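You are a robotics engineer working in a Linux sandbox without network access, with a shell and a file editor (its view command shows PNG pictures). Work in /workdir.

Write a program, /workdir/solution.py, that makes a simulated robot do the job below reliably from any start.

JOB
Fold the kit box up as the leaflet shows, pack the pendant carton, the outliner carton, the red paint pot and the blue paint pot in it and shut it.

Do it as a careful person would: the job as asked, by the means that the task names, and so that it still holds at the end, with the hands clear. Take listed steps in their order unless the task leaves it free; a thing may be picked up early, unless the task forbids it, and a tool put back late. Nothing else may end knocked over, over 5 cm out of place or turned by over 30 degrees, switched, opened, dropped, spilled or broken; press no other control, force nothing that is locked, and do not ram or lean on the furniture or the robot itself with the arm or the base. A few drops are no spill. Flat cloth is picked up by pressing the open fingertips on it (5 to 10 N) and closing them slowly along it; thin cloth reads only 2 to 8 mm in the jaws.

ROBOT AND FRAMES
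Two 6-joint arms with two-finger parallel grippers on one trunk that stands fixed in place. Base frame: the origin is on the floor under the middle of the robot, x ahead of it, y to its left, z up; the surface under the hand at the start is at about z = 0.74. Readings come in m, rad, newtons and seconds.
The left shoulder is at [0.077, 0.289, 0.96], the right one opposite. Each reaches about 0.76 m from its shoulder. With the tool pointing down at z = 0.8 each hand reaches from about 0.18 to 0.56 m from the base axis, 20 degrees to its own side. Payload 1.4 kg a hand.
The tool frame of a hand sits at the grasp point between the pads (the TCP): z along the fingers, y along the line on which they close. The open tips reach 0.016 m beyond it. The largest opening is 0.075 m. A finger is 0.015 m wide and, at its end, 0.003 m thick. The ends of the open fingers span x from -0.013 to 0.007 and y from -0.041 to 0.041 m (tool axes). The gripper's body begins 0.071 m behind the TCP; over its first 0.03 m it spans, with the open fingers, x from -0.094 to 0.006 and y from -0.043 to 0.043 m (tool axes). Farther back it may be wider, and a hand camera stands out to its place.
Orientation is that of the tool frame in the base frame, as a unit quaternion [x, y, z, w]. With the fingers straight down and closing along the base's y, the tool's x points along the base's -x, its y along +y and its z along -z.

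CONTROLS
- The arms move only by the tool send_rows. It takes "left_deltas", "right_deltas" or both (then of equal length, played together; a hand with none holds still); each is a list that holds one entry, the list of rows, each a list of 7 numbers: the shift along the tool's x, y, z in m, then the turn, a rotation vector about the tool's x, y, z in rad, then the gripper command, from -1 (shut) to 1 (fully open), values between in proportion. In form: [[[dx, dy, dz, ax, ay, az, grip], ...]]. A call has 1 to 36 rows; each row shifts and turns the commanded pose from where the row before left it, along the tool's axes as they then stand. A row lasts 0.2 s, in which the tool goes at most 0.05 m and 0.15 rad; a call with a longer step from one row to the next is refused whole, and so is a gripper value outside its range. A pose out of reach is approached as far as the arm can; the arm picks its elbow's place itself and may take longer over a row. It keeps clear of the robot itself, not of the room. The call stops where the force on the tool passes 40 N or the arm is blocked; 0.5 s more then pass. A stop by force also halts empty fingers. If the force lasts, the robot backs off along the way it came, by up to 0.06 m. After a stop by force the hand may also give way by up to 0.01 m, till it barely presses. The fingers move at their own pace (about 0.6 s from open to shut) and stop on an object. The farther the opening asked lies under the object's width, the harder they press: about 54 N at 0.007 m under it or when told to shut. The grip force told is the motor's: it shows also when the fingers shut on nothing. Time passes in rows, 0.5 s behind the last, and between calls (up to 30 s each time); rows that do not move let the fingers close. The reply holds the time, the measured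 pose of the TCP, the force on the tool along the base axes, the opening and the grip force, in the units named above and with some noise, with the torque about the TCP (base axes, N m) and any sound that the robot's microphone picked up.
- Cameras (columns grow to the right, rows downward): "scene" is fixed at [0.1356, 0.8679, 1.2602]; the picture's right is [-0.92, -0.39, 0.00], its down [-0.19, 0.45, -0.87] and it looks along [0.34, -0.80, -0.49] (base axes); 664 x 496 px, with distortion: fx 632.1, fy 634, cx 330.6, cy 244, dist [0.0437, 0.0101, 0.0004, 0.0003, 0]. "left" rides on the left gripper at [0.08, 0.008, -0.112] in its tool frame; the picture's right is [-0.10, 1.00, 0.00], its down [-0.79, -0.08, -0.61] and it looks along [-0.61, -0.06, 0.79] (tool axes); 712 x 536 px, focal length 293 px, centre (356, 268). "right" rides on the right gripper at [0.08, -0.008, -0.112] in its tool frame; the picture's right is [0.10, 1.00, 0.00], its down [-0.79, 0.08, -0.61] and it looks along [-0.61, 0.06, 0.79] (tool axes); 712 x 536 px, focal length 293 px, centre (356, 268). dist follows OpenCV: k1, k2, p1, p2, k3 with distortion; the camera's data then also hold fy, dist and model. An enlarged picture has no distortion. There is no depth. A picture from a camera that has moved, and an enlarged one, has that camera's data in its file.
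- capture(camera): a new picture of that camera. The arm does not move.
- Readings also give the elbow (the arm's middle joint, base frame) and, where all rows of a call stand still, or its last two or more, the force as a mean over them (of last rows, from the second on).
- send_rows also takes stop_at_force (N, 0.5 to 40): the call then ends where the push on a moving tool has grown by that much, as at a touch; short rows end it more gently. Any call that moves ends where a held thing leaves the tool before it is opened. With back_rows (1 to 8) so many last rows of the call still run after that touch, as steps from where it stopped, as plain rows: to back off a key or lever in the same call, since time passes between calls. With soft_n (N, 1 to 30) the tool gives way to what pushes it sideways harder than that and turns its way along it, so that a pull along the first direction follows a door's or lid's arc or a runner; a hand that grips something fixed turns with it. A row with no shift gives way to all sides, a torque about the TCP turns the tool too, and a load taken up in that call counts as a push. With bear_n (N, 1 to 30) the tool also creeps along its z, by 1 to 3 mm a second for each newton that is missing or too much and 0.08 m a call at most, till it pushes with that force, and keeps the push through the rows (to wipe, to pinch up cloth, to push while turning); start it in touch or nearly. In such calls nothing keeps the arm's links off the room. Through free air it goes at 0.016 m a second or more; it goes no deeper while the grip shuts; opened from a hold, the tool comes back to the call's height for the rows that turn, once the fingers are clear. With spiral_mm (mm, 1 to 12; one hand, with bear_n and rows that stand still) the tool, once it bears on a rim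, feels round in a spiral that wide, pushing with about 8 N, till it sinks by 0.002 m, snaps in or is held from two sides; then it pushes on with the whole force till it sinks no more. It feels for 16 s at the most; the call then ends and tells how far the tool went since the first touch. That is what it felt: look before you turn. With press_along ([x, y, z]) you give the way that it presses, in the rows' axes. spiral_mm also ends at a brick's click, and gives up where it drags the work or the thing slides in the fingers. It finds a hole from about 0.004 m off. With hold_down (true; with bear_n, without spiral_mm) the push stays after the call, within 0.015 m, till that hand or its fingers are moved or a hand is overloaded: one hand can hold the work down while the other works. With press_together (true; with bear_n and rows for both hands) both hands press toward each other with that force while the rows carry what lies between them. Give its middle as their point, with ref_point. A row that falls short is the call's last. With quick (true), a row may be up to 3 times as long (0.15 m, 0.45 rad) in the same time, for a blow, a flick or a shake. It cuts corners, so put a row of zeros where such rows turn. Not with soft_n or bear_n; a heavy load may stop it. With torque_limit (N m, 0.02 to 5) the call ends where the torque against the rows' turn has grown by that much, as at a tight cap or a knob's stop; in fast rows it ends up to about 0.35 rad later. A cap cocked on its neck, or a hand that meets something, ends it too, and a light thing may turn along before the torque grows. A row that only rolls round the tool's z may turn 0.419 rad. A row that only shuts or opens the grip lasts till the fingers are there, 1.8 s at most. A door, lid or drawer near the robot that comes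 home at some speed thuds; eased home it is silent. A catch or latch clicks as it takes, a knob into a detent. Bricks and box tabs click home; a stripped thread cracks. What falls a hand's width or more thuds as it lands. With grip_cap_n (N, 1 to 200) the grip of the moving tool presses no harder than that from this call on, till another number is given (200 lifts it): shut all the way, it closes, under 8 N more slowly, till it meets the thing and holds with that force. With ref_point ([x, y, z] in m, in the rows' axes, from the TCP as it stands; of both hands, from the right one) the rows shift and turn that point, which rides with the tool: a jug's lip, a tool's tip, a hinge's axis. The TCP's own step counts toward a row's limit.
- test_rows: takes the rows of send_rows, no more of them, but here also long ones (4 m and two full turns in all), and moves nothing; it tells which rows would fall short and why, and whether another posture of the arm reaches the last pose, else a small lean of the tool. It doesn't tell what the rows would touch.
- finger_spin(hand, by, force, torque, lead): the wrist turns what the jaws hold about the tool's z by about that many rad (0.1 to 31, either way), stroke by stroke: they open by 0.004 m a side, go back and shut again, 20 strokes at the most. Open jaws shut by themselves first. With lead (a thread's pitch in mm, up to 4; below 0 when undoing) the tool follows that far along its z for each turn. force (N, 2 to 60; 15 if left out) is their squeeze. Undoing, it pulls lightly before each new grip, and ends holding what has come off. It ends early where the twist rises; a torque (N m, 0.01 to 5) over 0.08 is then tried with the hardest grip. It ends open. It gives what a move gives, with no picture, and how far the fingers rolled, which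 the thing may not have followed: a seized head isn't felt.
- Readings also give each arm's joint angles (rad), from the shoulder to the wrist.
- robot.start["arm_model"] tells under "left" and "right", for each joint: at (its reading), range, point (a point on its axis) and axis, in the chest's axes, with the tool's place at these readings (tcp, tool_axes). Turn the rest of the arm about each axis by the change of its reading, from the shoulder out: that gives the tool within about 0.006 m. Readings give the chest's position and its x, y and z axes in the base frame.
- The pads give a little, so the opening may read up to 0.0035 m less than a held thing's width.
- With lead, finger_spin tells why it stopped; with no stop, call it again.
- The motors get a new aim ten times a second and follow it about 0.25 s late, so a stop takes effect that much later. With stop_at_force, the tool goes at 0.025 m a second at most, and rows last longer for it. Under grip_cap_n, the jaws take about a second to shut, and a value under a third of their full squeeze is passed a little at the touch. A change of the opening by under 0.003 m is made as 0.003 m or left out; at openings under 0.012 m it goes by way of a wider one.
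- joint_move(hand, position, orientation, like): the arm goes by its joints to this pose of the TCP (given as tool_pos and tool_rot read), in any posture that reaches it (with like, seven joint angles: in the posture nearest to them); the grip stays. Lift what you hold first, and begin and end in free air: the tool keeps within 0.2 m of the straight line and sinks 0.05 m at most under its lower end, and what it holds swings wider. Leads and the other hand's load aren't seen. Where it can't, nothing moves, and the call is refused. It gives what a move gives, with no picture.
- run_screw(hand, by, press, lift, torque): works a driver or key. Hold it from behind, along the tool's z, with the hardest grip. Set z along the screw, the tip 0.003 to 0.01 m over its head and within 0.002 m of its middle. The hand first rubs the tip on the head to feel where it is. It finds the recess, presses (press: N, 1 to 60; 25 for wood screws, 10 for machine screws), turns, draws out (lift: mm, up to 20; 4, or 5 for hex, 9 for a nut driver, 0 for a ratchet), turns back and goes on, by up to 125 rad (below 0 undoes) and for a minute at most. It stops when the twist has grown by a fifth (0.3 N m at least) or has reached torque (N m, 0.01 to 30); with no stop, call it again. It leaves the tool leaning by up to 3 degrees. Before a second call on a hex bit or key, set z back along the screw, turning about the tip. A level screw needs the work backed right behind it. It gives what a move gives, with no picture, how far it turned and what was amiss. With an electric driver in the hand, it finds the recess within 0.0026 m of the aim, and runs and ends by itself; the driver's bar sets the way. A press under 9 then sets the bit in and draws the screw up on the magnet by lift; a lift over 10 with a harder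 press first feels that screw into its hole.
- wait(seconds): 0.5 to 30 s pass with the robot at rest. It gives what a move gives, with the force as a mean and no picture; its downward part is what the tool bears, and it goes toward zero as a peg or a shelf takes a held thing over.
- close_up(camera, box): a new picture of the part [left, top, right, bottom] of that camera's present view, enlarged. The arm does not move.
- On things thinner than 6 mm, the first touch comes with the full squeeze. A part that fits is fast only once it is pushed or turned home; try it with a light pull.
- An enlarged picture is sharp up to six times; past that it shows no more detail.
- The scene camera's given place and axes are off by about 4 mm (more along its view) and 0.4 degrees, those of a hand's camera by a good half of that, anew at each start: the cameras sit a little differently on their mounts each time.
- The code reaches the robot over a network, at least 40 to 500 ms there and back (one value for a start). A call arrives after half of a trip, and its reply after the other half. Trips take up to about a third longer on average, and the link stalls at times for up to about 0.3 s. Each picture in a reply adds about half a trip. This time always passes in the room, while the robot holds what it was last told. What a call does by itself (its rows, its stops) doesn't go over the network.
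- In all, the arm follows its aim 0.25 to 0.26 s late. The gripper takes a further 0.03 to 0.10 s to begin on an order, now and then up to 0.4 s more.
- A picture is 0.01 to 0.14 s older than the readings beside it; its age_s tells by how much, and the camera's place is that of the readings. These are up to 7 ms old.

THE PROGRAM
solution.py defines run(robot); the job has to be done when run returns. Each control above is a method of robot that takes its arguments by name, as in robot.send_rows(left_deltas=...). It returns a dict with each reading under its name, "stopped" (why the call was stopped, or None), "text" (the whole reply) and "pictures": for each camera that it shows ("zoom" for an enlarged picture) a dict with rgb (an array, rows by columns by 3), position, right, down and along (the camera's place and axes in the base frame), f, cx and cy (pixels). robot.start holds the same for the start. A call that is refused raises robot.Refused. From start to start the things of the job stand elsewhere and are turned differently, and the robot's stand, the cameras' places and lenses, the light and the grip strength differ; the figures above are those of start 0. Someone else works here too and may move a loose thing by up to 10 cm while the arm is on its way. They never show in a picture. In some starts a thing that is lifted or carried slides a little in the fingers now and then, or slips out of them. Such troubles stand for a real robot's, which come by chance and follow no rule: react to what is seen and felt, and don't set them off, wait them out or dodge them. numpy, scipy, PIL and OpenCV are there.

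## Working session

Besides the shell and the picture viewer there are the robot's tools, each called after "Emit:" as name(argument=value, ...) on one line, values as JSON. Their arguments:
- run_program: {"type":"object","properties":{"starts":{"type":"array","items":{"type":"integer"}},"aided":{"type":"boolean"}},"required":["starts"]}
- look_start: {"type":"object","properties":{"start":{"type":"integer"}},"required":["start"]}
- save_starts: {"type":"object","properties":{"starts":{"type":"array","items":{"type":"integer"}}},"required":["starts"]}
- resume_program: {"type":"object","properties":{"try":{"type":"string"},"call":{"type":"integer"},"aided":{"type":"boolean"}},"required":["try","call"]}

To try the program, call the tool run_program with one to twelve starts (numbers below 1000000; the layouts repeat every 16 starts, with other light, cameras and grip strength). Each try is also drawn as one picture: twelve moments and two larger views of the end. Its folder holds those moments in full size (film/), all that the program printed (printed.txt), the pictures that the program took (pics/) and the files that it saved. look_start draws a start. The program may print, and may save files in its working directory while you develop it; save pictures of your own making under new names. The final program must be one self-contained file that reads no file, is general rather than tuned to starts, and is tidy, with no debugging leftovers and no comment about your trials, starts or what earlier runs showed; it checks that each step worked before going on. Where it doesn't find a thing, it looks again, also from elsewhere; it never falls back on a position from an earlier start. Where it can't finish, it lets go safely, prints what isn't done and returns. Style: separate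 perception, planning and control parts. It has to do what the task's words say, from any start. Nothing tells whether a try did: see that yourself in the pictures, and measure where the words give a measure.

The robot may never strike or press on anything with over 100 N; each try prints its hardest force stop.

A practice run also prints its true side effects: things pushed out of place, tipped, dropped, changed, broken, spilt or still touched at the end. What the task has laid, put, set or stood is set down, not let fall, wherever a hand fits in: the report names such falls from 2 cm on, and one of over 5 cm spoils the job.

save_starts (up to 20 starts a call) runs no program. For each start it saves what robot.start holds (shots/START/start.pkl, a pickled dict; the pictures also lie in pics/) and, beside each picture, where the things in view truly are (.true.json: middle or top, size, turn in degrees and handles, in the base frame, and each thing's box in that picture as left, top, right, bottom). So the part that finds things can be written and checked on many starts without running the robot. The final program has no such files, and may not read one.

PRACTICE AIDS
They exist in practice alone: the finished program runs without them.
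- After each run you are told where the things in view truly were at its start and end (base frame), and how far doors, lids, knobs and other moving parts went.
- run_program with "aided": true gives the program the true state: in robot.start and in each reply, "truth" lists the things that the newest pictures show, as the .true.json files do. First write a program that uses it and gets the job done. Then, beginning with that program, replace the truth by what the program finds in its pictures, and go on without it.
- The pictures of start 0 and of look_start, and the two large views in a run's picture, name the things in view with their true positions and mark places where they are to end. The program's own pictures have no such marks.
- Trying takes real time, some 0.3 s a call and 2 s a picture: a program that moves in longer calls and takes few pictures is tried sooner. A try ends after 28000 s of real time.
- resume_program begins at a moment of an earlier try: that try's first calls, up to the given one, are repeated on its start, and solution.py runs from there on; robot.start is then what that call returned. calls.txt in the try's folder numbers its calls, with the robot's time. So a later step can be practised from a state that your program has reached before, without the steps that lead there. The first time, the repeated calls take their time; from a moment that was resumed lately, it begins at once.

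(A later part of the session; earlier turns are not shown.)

```bash
cd /workdir; cat src/d_planning.py
```

```text
# ======================================================================================
# Planning
# ======================================================================================

BEAM_FRONT, BEAM_TOP, SIDE_LIMIT = 168.0, 858.0, 480.0  # the robot's own body and the room's sides


@dataclass
class Goal:
    """Where a point of the tool is to go. What is None stays as it is."""
    p: np.ndarray = None
    R: np.ndarray = None
    tip: np.ndarray = None
    grip: float = None
    force: np.ndarray = field(default_factory=lambda: np.zeros(3))
    speed: float = 25.0  # mm a row
    dwell: float = 0.0  # seconds; a crease that is held for a while springs back less


@dataclass
class Room:
    """What is known of the things around the robot."""
    box: Box = None
    items: dict = field(default_factory=dict)
    leaflet: np.ndarray = None  # spheres
    table_z: float = 740.0

    def clearance(self, middles, radii, ignore=(), others=None, working=True):
        """Least gap between spheres and the room. While working, the fingers' ends may touch."""
        first = FINGER_ENDS if working else 0
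        middles, radii = middles[..., first:, :], radii[first:]
        gap = np.minimum(middles[..., 2] - self.table_z, SIDE_LIMIT - np.abs(middles[..., 1]))
        gap = np.minimum(gap, np.maximum(middles[..., 0] - BEAM_FRONT, middles[..., 2] - BEAM_TOP) + 10)
        if self.box is not None:
            gap = np.minimum(gap, self.box.distance(middles, ignore))
        for name, item in self.items.items():
            if name not in ignore:
                gap = np.minimum(gap, item.distance(middles))
        for spheres in (others, self.leaflet):
            if spheres is not None:
                gap = np.minimum(gap, sphere_distance(middles, spheres))
        return (gap - radii).min(-1)


def sphere_distance(points, spheres):
    flat = points.reshape(-1, 3).astype(np.float32) - 500
    middles = spheres[:, :3].astype(np.float32) - 500
    nearest = np.empty(len(flat))
    for i in range(0, len(flat), 4000):
        part = flat[i:i + 4000]
        squared = (part ** 2).sum(1)[:, None] + (middles ** 2).sum(1) - 2 * part @ middles.T
        nearest[i:i + 4000] = (np.sqrt(np.maximum(squared, 0)) - spheres[:, 3]).min(1)
    return nearest.reshape(points.shape[:-1])


def ease(arm, room, p, R, tip, opening, force=None, **around):
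    """How freely an arm takes poses: 1 with room to spare, below 0 where it cannot."""
    q = arm.true_joints(p - apply(R, tip), R)
    margin = arm.margin(q)
    reached = margin > 0
    score = np.minimum(margin / 0.2, 1.0)
    if reached.any():
        middles, radii = arm.spheres(q[reached], opening)
        gap = room.clearance(middles, radii, **around)
        if force is not None:
            pressing = q[reached] + arm.torques(q[reached], force, np.broadcast_to(tip, q.shape[:-1] + (3,))[reached]) / STIFFNESS
            middles = arm.spheres(pressing, opening)[0]
            beam = np.maximum(middles[..., 0] - BEAM_FRONT, middles[..., 2] - BEAM_TOP) - radii
            gap = np.minimum(gap, np.minimum(beam.min(-1) + 10, arm.margin(pressing) * 100))
            bent = pressing - q[reached]  # the robot stops when a joint is too far behind
            gap = np.minimum(gap, (0.42 - np.hypot(bent[:, 1:4].sum(1), bent[:, 4])) * 120)
        score[reached] = np.minimum(score[reached], gap / 12.0)
    return score


def plan_route(arm, room, start, end, opening, **around):
    """Joint angles through which the arm gets from start to end in free air."""
    def gaps(a, b, count):
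        q = a[..., None, :] + (b - a)[..., None, :] * np.linspace(0, 1, count)[:, None]
        return room.clearance(*arm.spheres(q, opening), working=False, **around)

    ends = gaps(start, end, 2)
    wanted = np.minimum(30.0, np.minimum(ends[0] - 2 + np.arange(24) * 4.0, ends[1] - 2 + np.arange(24)[::-1] * 4.0))
    if (gaps(start, end, 24) >= wanted).all():
        return [end]
    random = np.random.default_rng(0)
    vias = start + (end - start) * random.uniform(0, 1, (150, 1))
    vias += random.normal(0, 1, (150, 6)) * vec(0.3, 0.3, 0.3, 0.3, 0.3, 0.4) * random.uniform(0.3, 1.5, (150, 1))
    vias = vias[arm.margin(vias) > 0.1]
    along = np.concatenate([gaps(start + 0 * vias, vias, 12), gaps(vias, end + 0 * vias, 12)], 1)
    length = np.linalg.norm(vias - start, axis=1) + np.linalg.norm(vias - end, axis=1)
    shortfall = np.maximum(wanted - along, 0).max(1)
    return [vias[np.argmin(shortfall + 3 * length)], end]


# --- Folding a panel that lies on the table, with one hand -----------------------------

@dataclass
class Lever:
    """One finger stands on the parent panel; the other takes the panel's edge, and the hand rolls."""
    hand: str
    foot: np.ndarray  # where that finger stands
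    axis: np.ndarray
    out: np.ndarray
    side: int  # the finger that stands
    lean: float  # along the crease
    press: float  # holds the blank on the table
    most: float = 0.0  # largest roll

    def turn(self, roll):
        y = -self.side * self.out
        upright = np.stack([np.cross(y, -Z), y, -Z], 1)
        return turn(self.axis, roll) @ turn(self.out, self.lean) @ upright

    def tip(self, opening):
        return fingertip(self.side, opening, -6.0 * np.sign(round(self.turn(0)[2, 0], 2)))


def plan_lever(arms, room, name, places, inset, press, rolls, others):
    """The best way to lever a panel up; places are offsets along its crease."""
    pivot, axis, out, _ = room.box.crease(name)
    axis, out = unit(axis * (1, 1, 0)), unit(out * (1, 1, 0))
    along = room.box.R[:, :2] @ np.abs(PANELS[name].axis)
    best, best_score = None, -np.inf
    for hand, arm in arms.items():
        levers = [Lever(hand, pivot + CARD / 2 * Z + place * along - inset * out, axis, out, side, lean, press)
                  for place, side, lean in itertools.product(places, (1, -1), (-30, -20, -10, 0, 10, 20, 30))]
        feet = np.array([lever.foot for lever in levers])

        def score(roll, opening, height=0.0):
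            return ease(arm, room, feet + height * Z, np.array([lever.turn(roll) for lever in levers]),
                        np.array([lever.tip(opening) for lever in levers]), opening,
                        None if height else -press * Z, ignore=family(name), others=others[hand])

        flat = np.minimum(score(-4, MAX_OPENING), score(-4, MAX_OPENING, 45))
        for roll, worth in rolls.items():
            total = np.minimum(flat, np.minimum(score(roll, 62), score(roll, 20)))
            total = np.where(total > 0.3, total + worth - 0.004 * np.abs([lever.lean for lever in levers]), total - 9)
            if total.max() > best_score:
                best, best_score = replace(levers[total.argmax()], most=roll), total.max()
    return best, best_score


# --- Folding with two hands: one holds the blank down, the other pushes ------------------

HOLD = 26.0
STANDOFF = 45.0


@dataclass
class Push:
    hand: str
    path: list  # goals; their forces are the expected ones
    holder: Goal
    score: float


def rate_paths(arm, room, paths, **around):
    """For paths of equal length, the ease of the hardest pose of each."""
    score = np.ones(len(paths))
    for goals in zip(*paths):
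        alive = np.flatnonzero(score > 0)
        if len(alive):
            p, R, tip = (np.array([getattr(goals[i], key) for i in alive]) for key in ("p", "R", "tip"))
            score[alive] = np.minimum(score[alive], ease(arm, room, p, R, tip, goals[0].grip, **around))
    return score


def swept_spheres(arm, path):
    return np.concatenate([np.column_stack(arm.spheres(arm.true_joints(goal.p - goal.R @ goal.tip, goal.R), goal.grip))
                           for goal in path])


def downward_turns(yaw_step=30, leans=(-35, -18, 0, 18, 35)):
    """Orientations of a tool that points down, and how far each leans."""
    grid = [(yaw, x, y) for yaw in range(-150, 151, yaw_step) for x in leans for y in leans if np.hypot(x, y) < 40]
    return np.array([tool_turn(*each) for each in grid]), np.array([np.hypot(x, y) for _, x, y in grid])


def lowest_tip(R):
    """The corner of the shut fingers that meets a level surface."""
    return TIP - 6.0 * np.clip(R[..., 2, :1] / 0.05, -1, 1) * X


def plan_hold(arm, room, places):
    """The ways in which a hand can press on one of the places, the best first, with their spheres."""
    turns, leans = downward_turns()
    feet, R = np.repeat(places, len(turns), 0), np.tile(turns, (len(places), 1, 1))
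    costs = 0.004 * np.tile(leans, len(places)) + 0.02 * np.repeat(np.arange(len(places)), len(turns))
    scores = np.minimum(ease(arm, room, feet, R, lowest_tip(R), 0, -HOLD * Z),
                        ease(arm, room, feet + STANDOFF * Z, R, lowest_tip(R), 0))
    order = np.argsort(costs - scores)[:min(250, (scores > 0.2).sum())]
    middles, radii = arm.spheres(arm.true_joints(feet - apply(R, lowest_tip(R)), R)[order], 0)

    def best(other_spheres, limit):
        if not len(order):
            return Goal(), -np.inf
        gap = (sphere_distance(middles, other_spheres) - radii).min(-1)
        total = np.minimum(np.minimum(scores[order], limit), (gap - 5) / 25) - costs[order]
        i = order[total.argmax()]
        return Goal(feet[i], R[i], lowest_tip(R[i])), total.max()

    return best


def plan_push(arms, room, paths, costs, places, ignore):
    """Chooses the pushing hand, one of the paths, and where and how the other hand holds."""
    best = Push("", [], Goal(), -np.inf)
    for hand, other in (HANDS, HANDS[::-1]):
        pushing = rate_paths(arms[hand], room, paths, ignore=ignore)
        if pushing.max() < 0.2:
            continue
        hold = plan_hold(arms[other], room, places)
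        for i in np.argsort(costs - pushing)[:8]:
            if pushing[i] > 0:
                holder, score = hold(swept_spheres(arms[hand], paths[i]), pushing[i])
                if score - costs[i] > best.score:
                    best = Push(hand, paths[i], holder, score - costs[i])
    return best


def overhang(turns, direction, height):
    """How far the shut fingers, at a height over their tips, are ahead of them in a level direction."""
    def ahead(up):
        half, back = np.interp(up, (0, 25, 48, 72), (3, 6, 14, 23)), -7 - up * 0.93
        return (way @ np.array([(x, y, TIP[2] - up) for x in (6, back) for y in (half, -half)]).T).max(1)

    way = transposed(turns) @ direction
    return ahead(height) - ahead(0)


@dataclass
class Stroke:
    """A goal for the shut fingertips, with what their shafts should keep to."""
    goal: Goal
    facing: np.ndarray = None  # level direction in which the card stands
    edge: float = 0.0  # height of the card's edge over the tips
    allowed: float = 0.0  # overhang that does no harm
    weight: float = 0.01  # cost of each mm more


def cheapest_chain(costs, steps):
    """One column of costs for each row, such that the costs and the steps between them are least."""
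    total, links = costs[0], []
    for row in costs[1:]:
        options = total[:, None] + steps
        links.append(options.argmin(0))
        total = options.min(0) + row
    chain = [total.argmin()]
    for link in links[::-1]:
        chain.append(link[chain[-1]])
    return chain[::-1]


def plan_strokes(arms, room, strokes, places, ignore):
    """Chooses the pushing hand, its orientation at each stroke, and where and how the other hand holds."""
    turns, leans = downward_turns(15, (-30, -20, -10, 0, 10, 20, 30))
    quaternions = Rotation.from_matrix(turns).as_quat()
    apart = np.degrees(2 * np.arccos(np.clip(np.abs(quaternions @ quaternions.T), 0, 1)))
    yaw = np.repeat(np.arange(-150, 151, 15), len(turns) // 21)
    steps = np.where((apart < 35) & (np.abs(yaw - yaw[:, None]) < 50), 0.004 * apart + 0.03 * (apart > 1), np.inf)
    points, costs = [], []
    for stroke in strokes:
        over = 0 * leans if stroke.facing is None else overhang(turns, stroke.facing, stroke.edge)
        points.append(stroke.goal.p - np.maximum(over, 0)[:, None] * (0 * X if stroke.facing is None else stroke.facing))
        costs.append(0.002 * leans + stroke.weight * np.maximum(over - stroke.allowed, 0) * (stroke.facing is not None))
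    points, costs, rows = np.array(points), np.array(costs), np.arange(len(strokes))
    best = Push("", [], Goal(), -np.inf)
    for hand, other in (HANDS, HANDS[::-1]):
        free = np.array([ease(arms[hand], room, p, turns, TIP, 0, ignore=ignore) for p in points])
        if free.max(1).min() < 0.2:
            continue
        hold, eased = plan_hold(arms[other], room, places), free
        for _ in range(2):
            chain = cheapest_chain(costs + 1.5 * (1 - eased) ** 2 + 9 * (eased < 0.15), steps)
            path = [replace(stroke.goal, p=p[j], R=turns[j], tip=TIP, grip=0.0)
                    for stroke, p, j in zip(strokes, points, chain)]
            if free[rows, chain].min() < 0:
                break
            holder, score = hold(swept_spheres(arms[hand], path), free[rows, chain].min())
            score -= costs[rows, chain].max()
            if score > best.score:
                best = Push(hand, path, holder, score)
            if holder.p is None or score > 0.55:
                break
            grown = swept_spheres(arms[other], [replace(holder, grip=0.0)]) + (0, 0, 0, 15)
            eased = np.array([ease(arms[hand], room, p, turns, TIP, 0, ignore=ignore, others=grown) for p in points])
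    return best


def plan_ear(arms, room, name, right_side):
    """A fingertip sweeps the ear round its crease, far past square. It pushes low, or it would fold the side
    instead. The side gives way a little all the same; if told, the finger then rights it."""
    box, side, end = room.box, 1 if name[-1] == "+" else -1, 1 if name.startswith("back") else -1
    edge, first = 76.5 + 53 * cosd(box.angles["side" + name[-1]]), box.angles[name]

    def stroke(x, y, z, angle=None, push=0.0, allowed=0.0, weight=0.01, dwell=0.0):
        facing = None if angle is None else box.R @ vec(-side * cosd(angle), -end * sind(angle), 0)
        goal = Goal(box.at(side * x, end * y, z), dwell=dwell, force=push * facing if push else 0 * X)
        return Stroke(goal, facing, max(53 - z, 0), allowed, weight)

    def sweep(angle, push=1.0, dwell=0.0, off=5.0, z=None):
        early = angle < 60
        return stroke(80 - 39 * sind(angle) + off * cosd(angle), 78 + 36 * cosd(angle) + off * sind(angle),
                      z or min(10 + angle / 8, 20), angle, push, -3 if early else 8, 0.04 if early else 0.015, dwell)

    if first < 25:
        way = [stroke(edge + 20, 118, 85), stroke(edge + 20, 118, 10, 0), stroke(84, 118, 10, 0, 0.7, -3, 0.04)]
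    else:
        way = [sweep(first, 0, off=28, z=85), sweep(first, 0, off=28)]
    way += [sweep(angle) for angle in (25, 50, 75, 100, 120, 135) if angle > first]
    way += [sweep(157, dwell=14), sweep(120, 0), sweep(85, 0), stroke(34, 96, 45), stroke(34, 96, 100)]
    if right_side:
        way += [stroke(116, 60, 100), stroke(112, 60, 42, 0, 0, 8), stroke(95, 60, 42, 0, 0, 8),
                stroke(80, 60, 42, 0, 1.2, 8), stroke(102, 60, 46, 0, 0, 8), stroke(102, 60, 100)]
    places = [box.at(x, end * y, CARD) for y in (-40, -70, -108) for x in (0, -side * 35, side * 35)]
    return plan_strokes(arms, room, way, np.array(places), [name])


def plan_fold(arms, room, name, depth, place, last, dwell, places):
    """A fingertip takes the raised edge of a panel whose parent lies on the table, and pushes it over."""
    pivot, _, out, _ = room.box.crease(name)
    pivot = pivot + place * room.box.R[:, :2] @ np.abs(PANELS[name].axis)
    first = room.box.angles[name]

    def tip(angle):
        under = np.clip((100 - angle) / 30, 0, 1)  # the edge rests on the finger's shaft, later the tip on the face
        radius = depth - 13 * (1 - under)
        return (pivot + (radius * cosd(angle) + 4 * sind(angle)) * out
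                + max(radius * sind(angle) - 2 * cosd(angle) * (1 - under) - 14 * under, 2) * Z)

    def stroke(p, angle, push=0.0, dwell=0.0):
        goal = Goal(p, force=push * (cosd(angle) * Z - sind(angle) * out), dwell=dwell)
        return Stroke(goal, -out, 14, np.interp(angle, (15, 50, 100), (-8, -2, 10)), np.interp(angle, (50, 100), (0.06, 0.01)))

    start, back = tip(first) + 16 * out - min(6, (tip(first) - pivot)[2] - 2) * Z, rest_angle(last)
    way = [Stroke(Goal(start * (1, 1, 0) + (pivot[2] + depth + 35) * Z)), stroke(start, first)]
    way += [stroke(tip(angle), angle, min(4.0, 1 + (angle - first) / 15), dwell * (angle == last))
            for angle in np.linspace(first, last, int((last - first) / 17) + 2)[1:]]
    way += [stroke(tip((last + back) / 2), last), stroke(tip(back) + 14 * out, last),
            Stroke(Goal(tip(back) + 18 * out + 55 * Z))]
    return plan_strokes(arms, room, way, np.array([room.box.at(x, y, CARD) for x, y in places]), family(name))


def ways_across(box, way, x=0.0):
    """The paths that follow a way in the box's middle plane with the jaws closing along it, and their costs.
    A row of the way holds y, z, the lean toward +y, the opening, the finger that is meant (+1, -1, 0 for
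    their middle), the force along y and z, and the dwell."""
    variants, away = list(itertools.product((1, -1), (-35, -28, -20, -10, 0, 10, 20))), np.sign(box.R[0, 0])
    paths = [[Goal(box.at(away * x, y, z), box.R @ turn(X, -lean) @ tool_turn(90 - 90 * side, away * aside),
                   fingertip(side * finger, opening), opening, box.R @ vec(0, along, upward), dwell=dwell)
              for y, z, lean, opening, finger, along, upward, dwell in way] for side, aside in variants]
    return paths, np.array([0.006 * abs(aside) for _, aside in variants])


def plan_across(arms, room, way, places, ignore):
    return plan_push(arms, room, *ways_across(room.box, way), np.array([room.box.at(x, y, CARD) for x, y in places]), ignore)


def plan_alone(arm, room, way, x=0.0, **around):
    """A way across for one given hand."""
    paths, costs = ways_across(room.box, way, x)
    scores = rate_paths(arm, room, paths, **around) - costs
    return Push(arm.name, paths[scores.argmax()], None, scores.max())


def on_inner_wall(wall, slope, reach, above=0.0):
    """y and z of a point of the inner wall, with the front wall and the inner wall at these slopes."""
    return (-81.5 - 59.8 * cosd(wall) - reach * cosd(slope) - above * sind(slope),
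            CARD / 2 + 59.8 * sind(wall) + reach * sind(slope) - above * cosd(slope))


FRONT_PARTS = family("front") + ["front ear+", "front ear-"]


def plan_raise(arms, room):
    """The jaws take the inner wall and lift the front wall by it."""
    first = room.box.angles["top"] + room.box.angles["inner"]

    def row(wall, slope, reach, opening, force=0.0, dwell=0.0):
        return (*on_inner_wall(wall, slope, reach), slope - 90, opening, 0, force * sind(wall), force * cosd(wall), dwell)

    edge, height = on_inner_wall(0, min(first, 60), 50)
    low = max(height - 24, 6)
    way = [(edge - 22, z, -30, 62, -1, 0, 0, 0) for z in (70, low)] + [(edge + 2, low, -30, 48, -1, 0, 0, 0)]
    way += [row(0, 60, 22, 24, 0.1), row(0, 60, 22, 0, 0.1), row(2, 90, 22, 0, 0.1, 7)]
    way += [row(wall, 90 + wall * 0.25, 22, 0, 3) for wall in (15, 30, 45, 60)]
    way += [row(72, 108, 22, 0, 2.5, 7), row(44, 95, 22, 0), row(44, 95, 22, 44), row(44, 95, 80, 44)]
    return plan_across(arms, room, way, [(x, y) for y in (25, 42, 55) for x in (0, -30, 30)], FRONT_PARTS)


def plan_roll(arms, room):
    """One finger pushes the front wall upright and rolls the inner wall over; then the jaws pinch both."""
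    wall, knee = room.box.angles["front"], room.box.angles["top"] + room.box.angles["inner"]

    def row(wall, knee, opening, force, above=3.0):
        slope = wall + knee
        return (*on_inner_wall(wall, slope, 36, above), np.interp(slope, (190, 250), (-20, -2)), opening, 1,
                force * np.interp(slope, (100, 180, 240), (1, 0, -0.3)), force * np.interp(slope, (100, 160), (0, -1)), 0)

    y, z, *rest = start = row(wall, knee, 55, 0, 18)
    way = [(y, z + 45, *rest), start, row(wall + 12, knee + 2, 55, 1), row(70, knee + 2, 55, 1.5),
           row(85, knee + 2, 55, 2), row(91, knee + 8, 55, 2.5), row(91, 75, 55, 2.5), row(91, 92, 55, 3.5),
           row(91, 112, 52, 4), row(90, 135, 46, 4), row(88, 155, 38, 4)]
    way += [(-78, 15, -2, 24, 0, 0, 0, 0), (-78, 15, -2, 0, 0, 0, 0, 0)]
    return plan_across(arms, room, way, [(x, y) for y in (65, 108, 160) for x in (0, -35, 35)], FRONT_PARTS)


LID_PARTS = family("back")


def on_lid(wall, lid, reach, depth=0.0):
    """y and z of a point that rides with the lid: reach from its crease, depth toward its inner side."""
    slope = wall + lid
    return (81.5 + 53 * cosd(wall) + reach * cosd(slope) - depth * sind(slope),
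            CARD / 2 + 53 * sind(wall) + reach * sind(slope) + depth * cosd(slope))


def plan_lift_lid(arms, room):
    """The jaws take the flap and lift the lid and the back wall by it."""
    flap = room.box.angles["flap"]

    def row(wall, lid, reach, opening, force=0.0, dwell=0.0):
        lean = np.clip(90 - wall - lid - flap, -20, 32)
        bent = 90 - lean - wall - lid if force else flap
        return (*on_lid(wall, lid, 155 + reach * cosd(bent), reach * sind(bent)), lean, opening, 0,
                -force * sind(wall), force * cosd(wall), dwell)

    way = [row(0, 0, 90, 44), row(0, 0, 23, 44), row(0, 0, 23, 0), row(0, 3, 23, 0, 0.5)]
    way += [row(wall, 7, 23, 0, 1) for wall in (12, 26, 40, 54)] + [row(68, 7, 23, 0, 1, 10)]
    way += [row(54, 4, 23, 0, 0.3), row(40, 0, 23, 0), row(40, 0, 23, 44), row(40, 0, 65, 44)]
    return plan_across(arms, room, way, [(x, y) for y in (-10, 10, -30) for x in (0, -25, 25)], LID_PARTS)


HAND_OVER = 67.0  # the lid's angle at which the wings are in the tray and the flap is still over it


def plan_shut(arms, room):
    """Four parts. The fore hand stops the box while the rear hand pushes the lid over. Then the fore hand
    takes the lid over and tucks the flap in, while the rear hand stops the box from behind."""
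    box = room.box
    rear, fore = (arms[name] for name in (HANDS if box.R[1, 1] > 0 else HANDS[::-1]))

    def push(wall, lid, reach, force, off=0.0):
        slope = wall + lid
        return (*on_lid(wall, lid, reach, -4 - off), np.interp(slope, (50, 100, 160), (38, 26, 26)), 0, 0,
                -force * sind(slope), force * cosd(slope), 0)

    wall, lid = box.angles["back"], box.angles["lid"]
    y, z, *rest = start = push(wall, lid, 132, 0, 28)
    way = [(y + 35, z + 50, *rest), start, push(wall + 6, lid + 3, 132, 1)]
    way += [push(angle, max(lid, 6), reach, 1) for angle, reach in ((60, 128), (73, 114), (86, 96)) if angle > wall + 10]
    way += [push(91, angle, 82 + angle / 6, 2) for angle in (18, 30, 40, 49, 58, HAND_OVER) if angle > lid]
    over = plan_alone(rear, room, way, 20, ignore=LID_PARTS)

    def tuck(lid, lean, opening, above=0.0, inward=0.0, down=0.0, dwell=0.0):
        return (*on_lid(90, lid, 129, -CARD / 2 - above), lean, opening, 1, inward, -down, dwell)

    way = [tuck(HAND_OVER, -24, 72, 55), tuck(HAND_OVER, -24, 72, 8), tuck(HAND_OVER + 1, -24, 68, 0, 0, 1),
           tuck(HAND_OVER + 1, -28, 48, 0, 1.5, 1), tuck(HAND_OVER + 1, -34, 31, 0, 3, 1), tuck(75, -36, 33, 0, 3, 1),
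           tuck(81, -36, 36, 0, 2.5, 1.5), tuck(81, -18, 62, 0, 0, 1.5), tuck(87, -5, 70, 0, 0, 2.5),
           tuck(92, 3, 70, 0, 0, 6, 15), tuck(90, 0, 70, 60)]
    lowered = replace(room, box=box.folded({"back": 90, "lid": HAND_OVER}))
    tucking = plan_alone(fore, lowered, way, -15, ignore=LID_PARTS + ["top", "front", "inner"])
    front = plan_alone(fore, lowered, [(y, z, -32, 0, 0, 0, 0, 0) for y, z in ((-120, 75), (-100, 40), (-86, 40))])
    behind = plan_alone(rear, lowered, [(y, z, 25, 0, 0, 0, 0, 0) for y, z in ((112, 85), (100, 42), (87, 42))])
    return front, over, tucking, behind


def plan_carry(arms, room, name, target):
    """The best way to pinch a raised side and slide the box to the target."""
    box, sign = room.box, 1 if name[-1] == "+" else -1
    slope = np.clip(box.angles[name], 62, 90)
    paths, costs = [], []
    for place, flip, aside in itertools.product((-45, 0, 45), (90, -90), (-25, -12, 0, 12, 25)):
        R = turn(Y, sign * (90 - slope)) @ turn(X, aside) @ tool_turn(flip)

        def goal(share, reach, opening):
            at = box.toward(target, share)
            return Goal(at.at(sign * (76.5 + reach * cosd(slope)), place, 2.5 + reach * sind(slope)), at.R @ R, TIP,
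                        opening, speed=12)

        paths.append([goal(0, 90, 50), goal(0, 26, 50), goal(0, 26, 0), goal(0, 26, 0)]
                     + [goal(share, 26, 0) for share in np.linspace(0, 1, 7)[1:]] + [goal(1, 26, 50), goal(1, 90, 50)])
        costs.append(0.004 * abs(aside))
    plans = []
    for hand, arm in arms.items():
        scores = np.minimum(rate_paths(arm, room, [path[:3] for path in paths], ignore=family(name)),
                            rate_paths(arm, replace(room, box=None), paths)) - costs
        plans.append(Push(hand, paths[scores.argmax()], None, scores.max()))
    return max(plans, key=lambda plan: plan.score)
```

```bash
cd /workdir; cat src/e_control.py
```

```text
# ======================================================================================
# Control
# ======================================================================================

class Link:
    """Calls the robot and keeps its latest readings."""

    def __init__(self, robot):
        self.robot, self.reply, self.clicks = robot, robot.start, 0

    def call(self, control, **arguments):
        self.reply = getattr(self.robot, control)(**arguments)
        self.clicks += self.reply.get("heard", "").count("click")
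        return self.reply


class Hand:
    """Moves one arm. The joints are soft, so friction and the wanted force are added to the commands."""

    def __init__(self, link, name):
        self.link, self.name, self.arm = link, name, Arm(name, link.robot.start)
        self.aim = self.command = self.arm.start_joints
        self.heading, self.trim, self.force = np.zeros(6), np.zeros(6), np.zeros(3)
        self.tip, self.grip = TIP, self.opening
        self.sag = vec(0, 0.005, 0.005, -0.005, 0, 0)  # refined after each swing through free air

    @property
    def q(self):
        return np.array(self.link.reply[self.name + "_joint angles"])[MOVING_JOINTS]

    @property
    def opening(self):
        return self.link.reply[self.name + "_opening"] * 1e3

    @property
    def squeeze(self):
        return self.link.reply[self.name + "_gripper_force"]

    def where(self, tip=None):
        """Measured place of a point of the tool."""
        q = self.q - WRIST_GIVE * self.arm.torques(self.q, self.force, self.tip)
        p, R = self.arm.true_pose(q)
        return p + R @ (self.tip if tip is None else tip)

    def aimed(self):
        p, R = self.arm.true_pose(self.aim)
        return p + R @ self.tip, R

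    def lag(self):
        """How far the joints are behind their commands, beyond what friction and weight explain."""
        return self.command - self.q + self.sag - self.arm.dead_band(self.q) * self.heading

    def pushing(self):
        """The force that the tip exerts, from how far the joints lag."""
        torque = STIFFNESS * self.lag()
        levers = np.stack([self.arm.torques(self.q, axis, self.tip) for axis in (X, Y, Z)], 1)
        weight = 1 / (STIFFNESS * DEAD_BAND)
        return np.linalg.lstsq(levers * weight[:, None], torque * weight, rcond=None)[0]

    def correct(self, most):
        """Adds to the next commands what the joints fall short by, up to a pushing force of most."""
        wanted = self.aim + WRIST_GIVE * self.arm.torques(self.aim, self.force, self.tip)
        self.trim = self.trim + 0.6 * (wanted - self.q)
        self.trim *= most / max(np.linalg.norm(self.pushing()), most)

    def spheres(self):
        return np.column_stack(self.arm.spheres(self.q, self.opening))

    def move(self, *goals, grip_cap=None):
        """Goes straight from goal to goal. False if the robot stopped on the way."""
        (p, R), tip, grip, force, rows = self.aimed(), self.tip, self.grip, self.force, []
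        for goal in goals:
            end_tip = tip if goal.tip is None else goal.tip
            end_R = R if goal.R is None else goal.R
            end_p = p + R @ (end_tip - tip) if goal.p is None else goal.p
            grip = grip if goal.grip is None else goal.grip
            swing = log_rot(R.T @ end_R)
            shift = np.linalg.norm(end_p - end_R @ end_tip - p + R @ tip)
            count = max(shift / goal.speed, np.linalg.norm(swing) / min(0.11, goal.speed / 100),
                        np.linalg.norm(goal.force - force) / 4, 1)
            share = np.linspace(0, 1, int(np.ceil(count - 1e-3)) + 1)[1:, None]
            turns, tips = R @ exp_rot(share * swing), tip + share * (end_tip - tip)
            aims = self.arm.true_joints(p + share * (end_p - p) - apply(turns, tips), turns)
            rows += zip(aims, tips, force + share * (goal.force - force), [grip] * len(aims))
            p, R, tip, force = end_p, end_R, end_tip, goal.force
        return self.play(rows, grip_cap)

    def swing(self, route, grip):
        """Goes by the joints through free air."""
        rows, q, self.trim = [], self.aim, np.zeros(6)
        for end in route:
            for share in np.linspace(0, 1, int(np.abs(end - q).max() / 0.08) + 2)[1:]:
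                rows.append((q + share * (end - q), self.tip, np.zeros(3), grip))
            q = end
        if not self.play(rows):
            return False
        self.sag = self.sag - 0.2 * np.clip(self.lag(), -0.015, 0.015)
        return True

    def play(self, rows, grip_cap=None):
        states, aim, command, heading = [], self.aim, self.command, self.heading
        for next_aim, tip, force, grip in rows + rows[-1:]:
            if self.arm.margin(next_aim) < 0:
                raise Trouble(f"the {self.name} hand cannot reach where it has to go")
            heading = np.clip(heading + (next_aim - aim) / 0.002, -1, 1)
            torque = self.arm.torques(next_aim, force, tip)
            target = (next_aim + self.trim - self.sag + self.arm.dead_band(next_aim) * heading
                      + torque * (1 / STIFFNESS + WRIST_GIVE))
            target = np.clip(target, self.arm.limits[0] + 0.01, self.arm.limits[1] - 0.01)
            p, R = self.arm.pose(np.array([command, target]))
            parts = int(max(np.linalg.norm(p[1] - p[0]) / 46, np.linalg.norm(log_rot(R[0].T @ R[1])) / 0.14)) + 1
            states += [(command + (target - command) * (k + 1) / parts, next_aim, heading, tip, force, grip)
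                       for k in range(parts)]
            aim, command = next_aim, target
        return all(self.send(states[i:i + 36], grip_cap) for i in range(0, len(states), 36))

    def send(self, states, grip_cap):
        p, R = self.arm.pose(np.array([self.command] + [state[0] for state in states]))
        grips = np.clip([2 * state[-1] / MAX_OPENING - 1 for state in states], -1, 1)
        back = transposed(R[:-1])
        rows = np.column_stack([apply(back, np.diff(p, axis=0)) / 1e3, log_rot(back @ R[1:]), grips])
        options = {} if grip_cap is None else {"grip_cap_n": grip_cap}
        reply = self.link.call("send_rows", **{self.name + "_deltas": [rows.tolist()]}, **options)
        self.command, self.aim, self.heading, self.tip, self.force, self.grip = states[-1]
        SPY.log.append((self.name, self.command, self.q, self.heading, self.force, self.aim, self.trim))  # DEV
        short = [text for key, text in reply.items() if "out of reach" in key]
        if reply["stopped"] or short:
            note("STOP", reply["stopped"], short)
        if reply["stopped"]:
            self.command = self.aim = self.q
            self.heading, self.trim, self.force = np.zeros(6), np.zeros(6), np.zeros(3)
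        elif short:
            row = int(short[0].split()[1].strip(",")) - 1
            self.command, self.aim, self.heading, self.tip, self.force, self.grip = states[row]
        return not (reply["stopped"] or short)

    def wait(self, seconds):
        self.link.call("wait", seconds=seconds)

    def settle(self, p):
        """Corrects the aim till the tip is over p."""
        for _ in range(3):
            miss = (p - self.where()) * (1, 1, 0)
            if np.linalg.norm(miss) < 1.5:
                break
            self.move(Goal(self.aimed()[0] + 0.8 * miss))

    def touch_down(self, p, force):
        """Sets the tip on the surface at p and presses. Returns where it stands."""
        self.move(Goal(p + 9 * Z))
        self.settle(p)
        over = self.aimed()[0]
        self.move(Goal(vec(*over[:2], p[2] - 6), speed=4))
        foot = self.where()
        self.move(Goal(foot, force=-force * Z))
        return foot


class Rig:
    """Both hands, and what they know of the room."""

    PARK = [vec(x, y, 930) for x in (230, 280) for y in (400, 340, 280)]

    def __init__(self, robot):
        self.link, self.room = Link(robot), Room()
        self.hands = {name: Hand(self.link, name) for name in HANDS}
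        self.arms = {name: hand.arm for name, hand in self.hands.items()}

    def other(self, hand):
        return self.hands[HANDS[hand.name == "left"]]

    def parking(self, hand):
        """Joint angles at which a hand is out of the way."""
        p = np.array(self.PARK) * (1, 1, 1) * hand.arm.mirror * (1, -1, 1)
        R = np.array([DOWN] * len(p))
        score = ease(hand.arm, self.room, p, R, TIP, 0, working=False)
        return hand.arm.true_joints(p - R @ TIP, R)[np.argmax(score - 0.01 * np.arange(len(p)))]

    def parked_spheres(self):
        """For each hand, where the other one is when it is parked."""
        return {name: np.column_stack(self.other(hand).arm.spheres(self.parking(self.other(hand)), 0))
                for name, hand in self.hands.items()}

    def swing(self, hand, q, grip):
        if np.abs(q - hand.aim).max() > 0.01 or grip != hand.grip:
            route = plan_route(hand.arm, self.room, hand.aim, q, max(grip, hand.opening),
                               others=self.other(hand).spheres())
            if not hand.swing(route, grip):
                raise Trouble(f"the {hand.name} arm was stopped on its way")

    def park(self, hand):
        self.swing(hand, self.parking(hand), 0)

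    def travel(self, hand, p, R, tip=TIP, grip=0.0):
        hand.tip = tip
        self.swing(hand, hand.arm.true_joints(p - R @ tip, R), grip)

    def make_way(self, hand, path):
        """Parks the other hand unless it is well clear of a path."""
        other = self.other(hand).spheres()
        if (sphere_distance(other[:, :3], swept_spheres(hand.arm, path)) - other[:, 3]).min() < 40:
            self.park(self.other(hand))

    def carry(self, plan):
        """Takes the blank by a raised panel and slides it to another place."""
        hand, first = self.hands[plan.hand], plan.path[0]
        self.park(self.other(hand))
        self.travel(hand, first.p, first.R, first.tip, first.grip)
        for part in (plan.path[1:3], plan.path[3:-2], plan.path[-2:]):
            if not hand.move(*part, grip_cap=20):
                raise Trouble(f"the {hand.name} hand was stopped")


class Levering:
    """Folds a panel with one hand that stays anchored on the parent panel. In each pass the jaws bite
    the panel's edge and the hand rolls; the crease keeps a part of that, and the next bite is deeper."""

    LEVEL = -5.5  # roll at which one finger stands on the card and the other bears on the table
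    BITE, SQUEEZE, INWARD, SLACK = 10.0, 8.5, 0.13, 9.0
    DWELL, LONG_DWELL = 7.0, 18.0

    def __init__(self, rig, lever):
        self.rig, self.lever, self.hand = rig, lever, rig.hands[lever.hand]
        self.foot = None

    def goal(self, roll, opening, grip=None, pressing=1.0):
        return Goal(self.foot, self.lever.turn(roll), self.lever.tip(opening), opening if grip is None else grip,
                    -pressing * self.lever.press * (Z + self.INWARD * self.lever.out), speed=8)

    def land(self, roll, opening):
        lever = self.lever
        self.rig.park(self.rig.other(self.hand))
        self.rig.travel(self.hand, lever.foot + 45 * Z, lever.turn(0), lever.tip(opening), opening)
        self.foot = self.hand.touch_down(lever.foot, lever.press)
        self.press(roll, opening)

    def press(self, roll, opening, grip=None, cap=None):
        self.foot = vec(*self.foot[:2], self.hand.where(self.lever.tip(self.hand.opening))[2])
        self.hand.move(self.goal(roll, opening, grip), grip_cap=cap)
        watch(self, roll)

    def squeeze(self, roll, expected, cap):
        """Rolls while the jaws press on. True if they have met the edge."""
        self.press(roll, expected, max(expected - 11, 6), cap)
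        return self.hand.squeeze > 2

    def fold(self, span, angle, wanted):
        """span gives the distance from the anchor to the edge at a panel's angle.
        Returns the angle at which the panel should now rest."""
        hand, level = self.hand, self.LEVEL if angle < 10 else 0.0
        self.land(level, min(span(angle) + self.SLACK, MAX_OPENING))
        for _ in range(4):
            held = self.squeeze(level, span(angle), self.BITE) or self.squeeze(level, hand.opening, self.BITE)
            bite, roll = hand.opening, level
            while held and roll < self.lever.most - 1:
                roll += (self.lever.most - level) / 3
                held = self.squeeze(roll, hand.opening - 1, self.SQUEEZE)
            hand.wait(self.DWELL)
            angle = max(angle, rest_angle(angle + 1.25 * (roll - level) - 4))
            wide, level = min(bite + 7, MAX_OPENING), 0.0
            hand.move(self.goal(roll, hand.opening + 6), self.goal(roll * 0.6, wide), self.goal(level, wide))
            watch(self, level)
            if angle > wanted or not held:
                break
        self.leave(level, wide)
        return angle

    def leave(self, roll, opening):
        self.hand.move(self.goal(roll, opening, pressing=0), Goal(self.foot + 65 * Z, speed=12))

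    def push_over(self, span, inset, last):
        """Closes the jaws on a panel that is half up, till the free fingertip has pushed it to the last angle."""
        hand, most = self.hand, self.lever.most
        narrow = (CARD / 2 * (1 + cosd(last)) + inset * sind(last)) / sind(last - most)
        self.land(2, min(span + self.SLACK, MAX_OPENING))
        for share in np.linspace(0, 1, 6):
            self.press(2 + share * (most - 2), span - 3 + share * (narrow - span + 3), cap=self.SQUEEZE)
        hand.wait(self.LONG_DWELL)
        hand.move(self.goal(most * 0.7, narrow + 14), self.goal(most * 0.3, inset + 16), self.goal(2, inset + 28))
        self.leave(2, inset + 28)


class Pushing:
    """One hand follows a path against the card's spring while the other keeps the blank in place."""

    MOST = 11.0

    def __init__(self, rig, plan):
        self.rig, self.plan = rig, plan
        self.hand = rig.hands[plan.hand]
        self.holder = rig.other(self.hand)
        self.foot, self.shift = None, np.zeros(3)

    def hold_down(self):
        hold = self.plan.holder
        over = replace(hold, p=hold.p + STANDOFF * Z, grip=0.0)
        self.rig.make_way(self.holder, [over, replace(over, p=hold.p)])
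        self.rig.travel(self.holder, over.p, over.R, over.tip)
        self.holder.touch_down(hold.p, HOLD)
        self.foot = self.holder.where()

    def stop_with(self, path):
        """Sets the other hand's fingertips beside a wall, so that the box cannot slide that way."""
        first, *rest = (replace(goal, p=goal.p + self.shift, speed=8) for goal in path)
        self.rig.travel(self.holder, first.p, first.R, first.tip)
        self.holder.move(*rest)
        self.holder.settle(rest[-1].p)
        self.foot = self.holder.where() - self.shift

    def approach(self):
        first = self.plan.path[0]
        self.rig.travel(self.hand, first.p + self.shift, first.R, first.tip, first.grip)

    def slid(self):
        """How far the blank has moved, taking the other hand along."""
        if self.foot is not None:
            self.shift = (self.holder.where() - self.foot) * (1, 1, 0)
        return self.shift

    def follow(self, goals):
        for goal in goals:
            pressing = goal.force.any()
            if pressing:
                self.hand.correct(self.MOST)
            else:
                self.hand.trim = self.hand.trim * 0.3
            if not self.hand.move(replace(goal, p=goal.p + self.slid(), speed=8 if pressing else 15)):
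                raise Trouble(f"the {self.hand.name} hand was stopped")
            if goal.dwell:
                self.hand.wait(goal.dwell)
            watch_push(self, goal)

    def let_go(self):
        foot, self.foot = self.holder.where(), None
        self.holder.move(Goal(foot + 3 * Z), Goal(foot - 85 * self.holder.aimed()[1][:, 2], speed=15))

    def run(self):
        self.hold_down()
        self.approach()
        self.follow(self.plan.path[1:])
        self.let_go()


def shut_lid(rig, front, over, tucking, behind):
    lowering, tuck = Pushing(rig, over), Pushing(rig, tucking)
    rig.park(lowering.hand)
    lowering.stop_with(front.path)
    lowering.approach()
    lowering.follow(over.path[1:])
    lowering.let_go()
    rig.room.box = rig.room.box.folded({"back": 90, "lid": HAND_OVER})
    tuck.shift = lowering.shift
    tuck.approach()
    tuck.follow(tucking.path[1:3])
    tuck.let_go()
    tuck.stop_with(behind.path)
    tuck.follow(tucking.path[3:])
    tuck.let_go()
```

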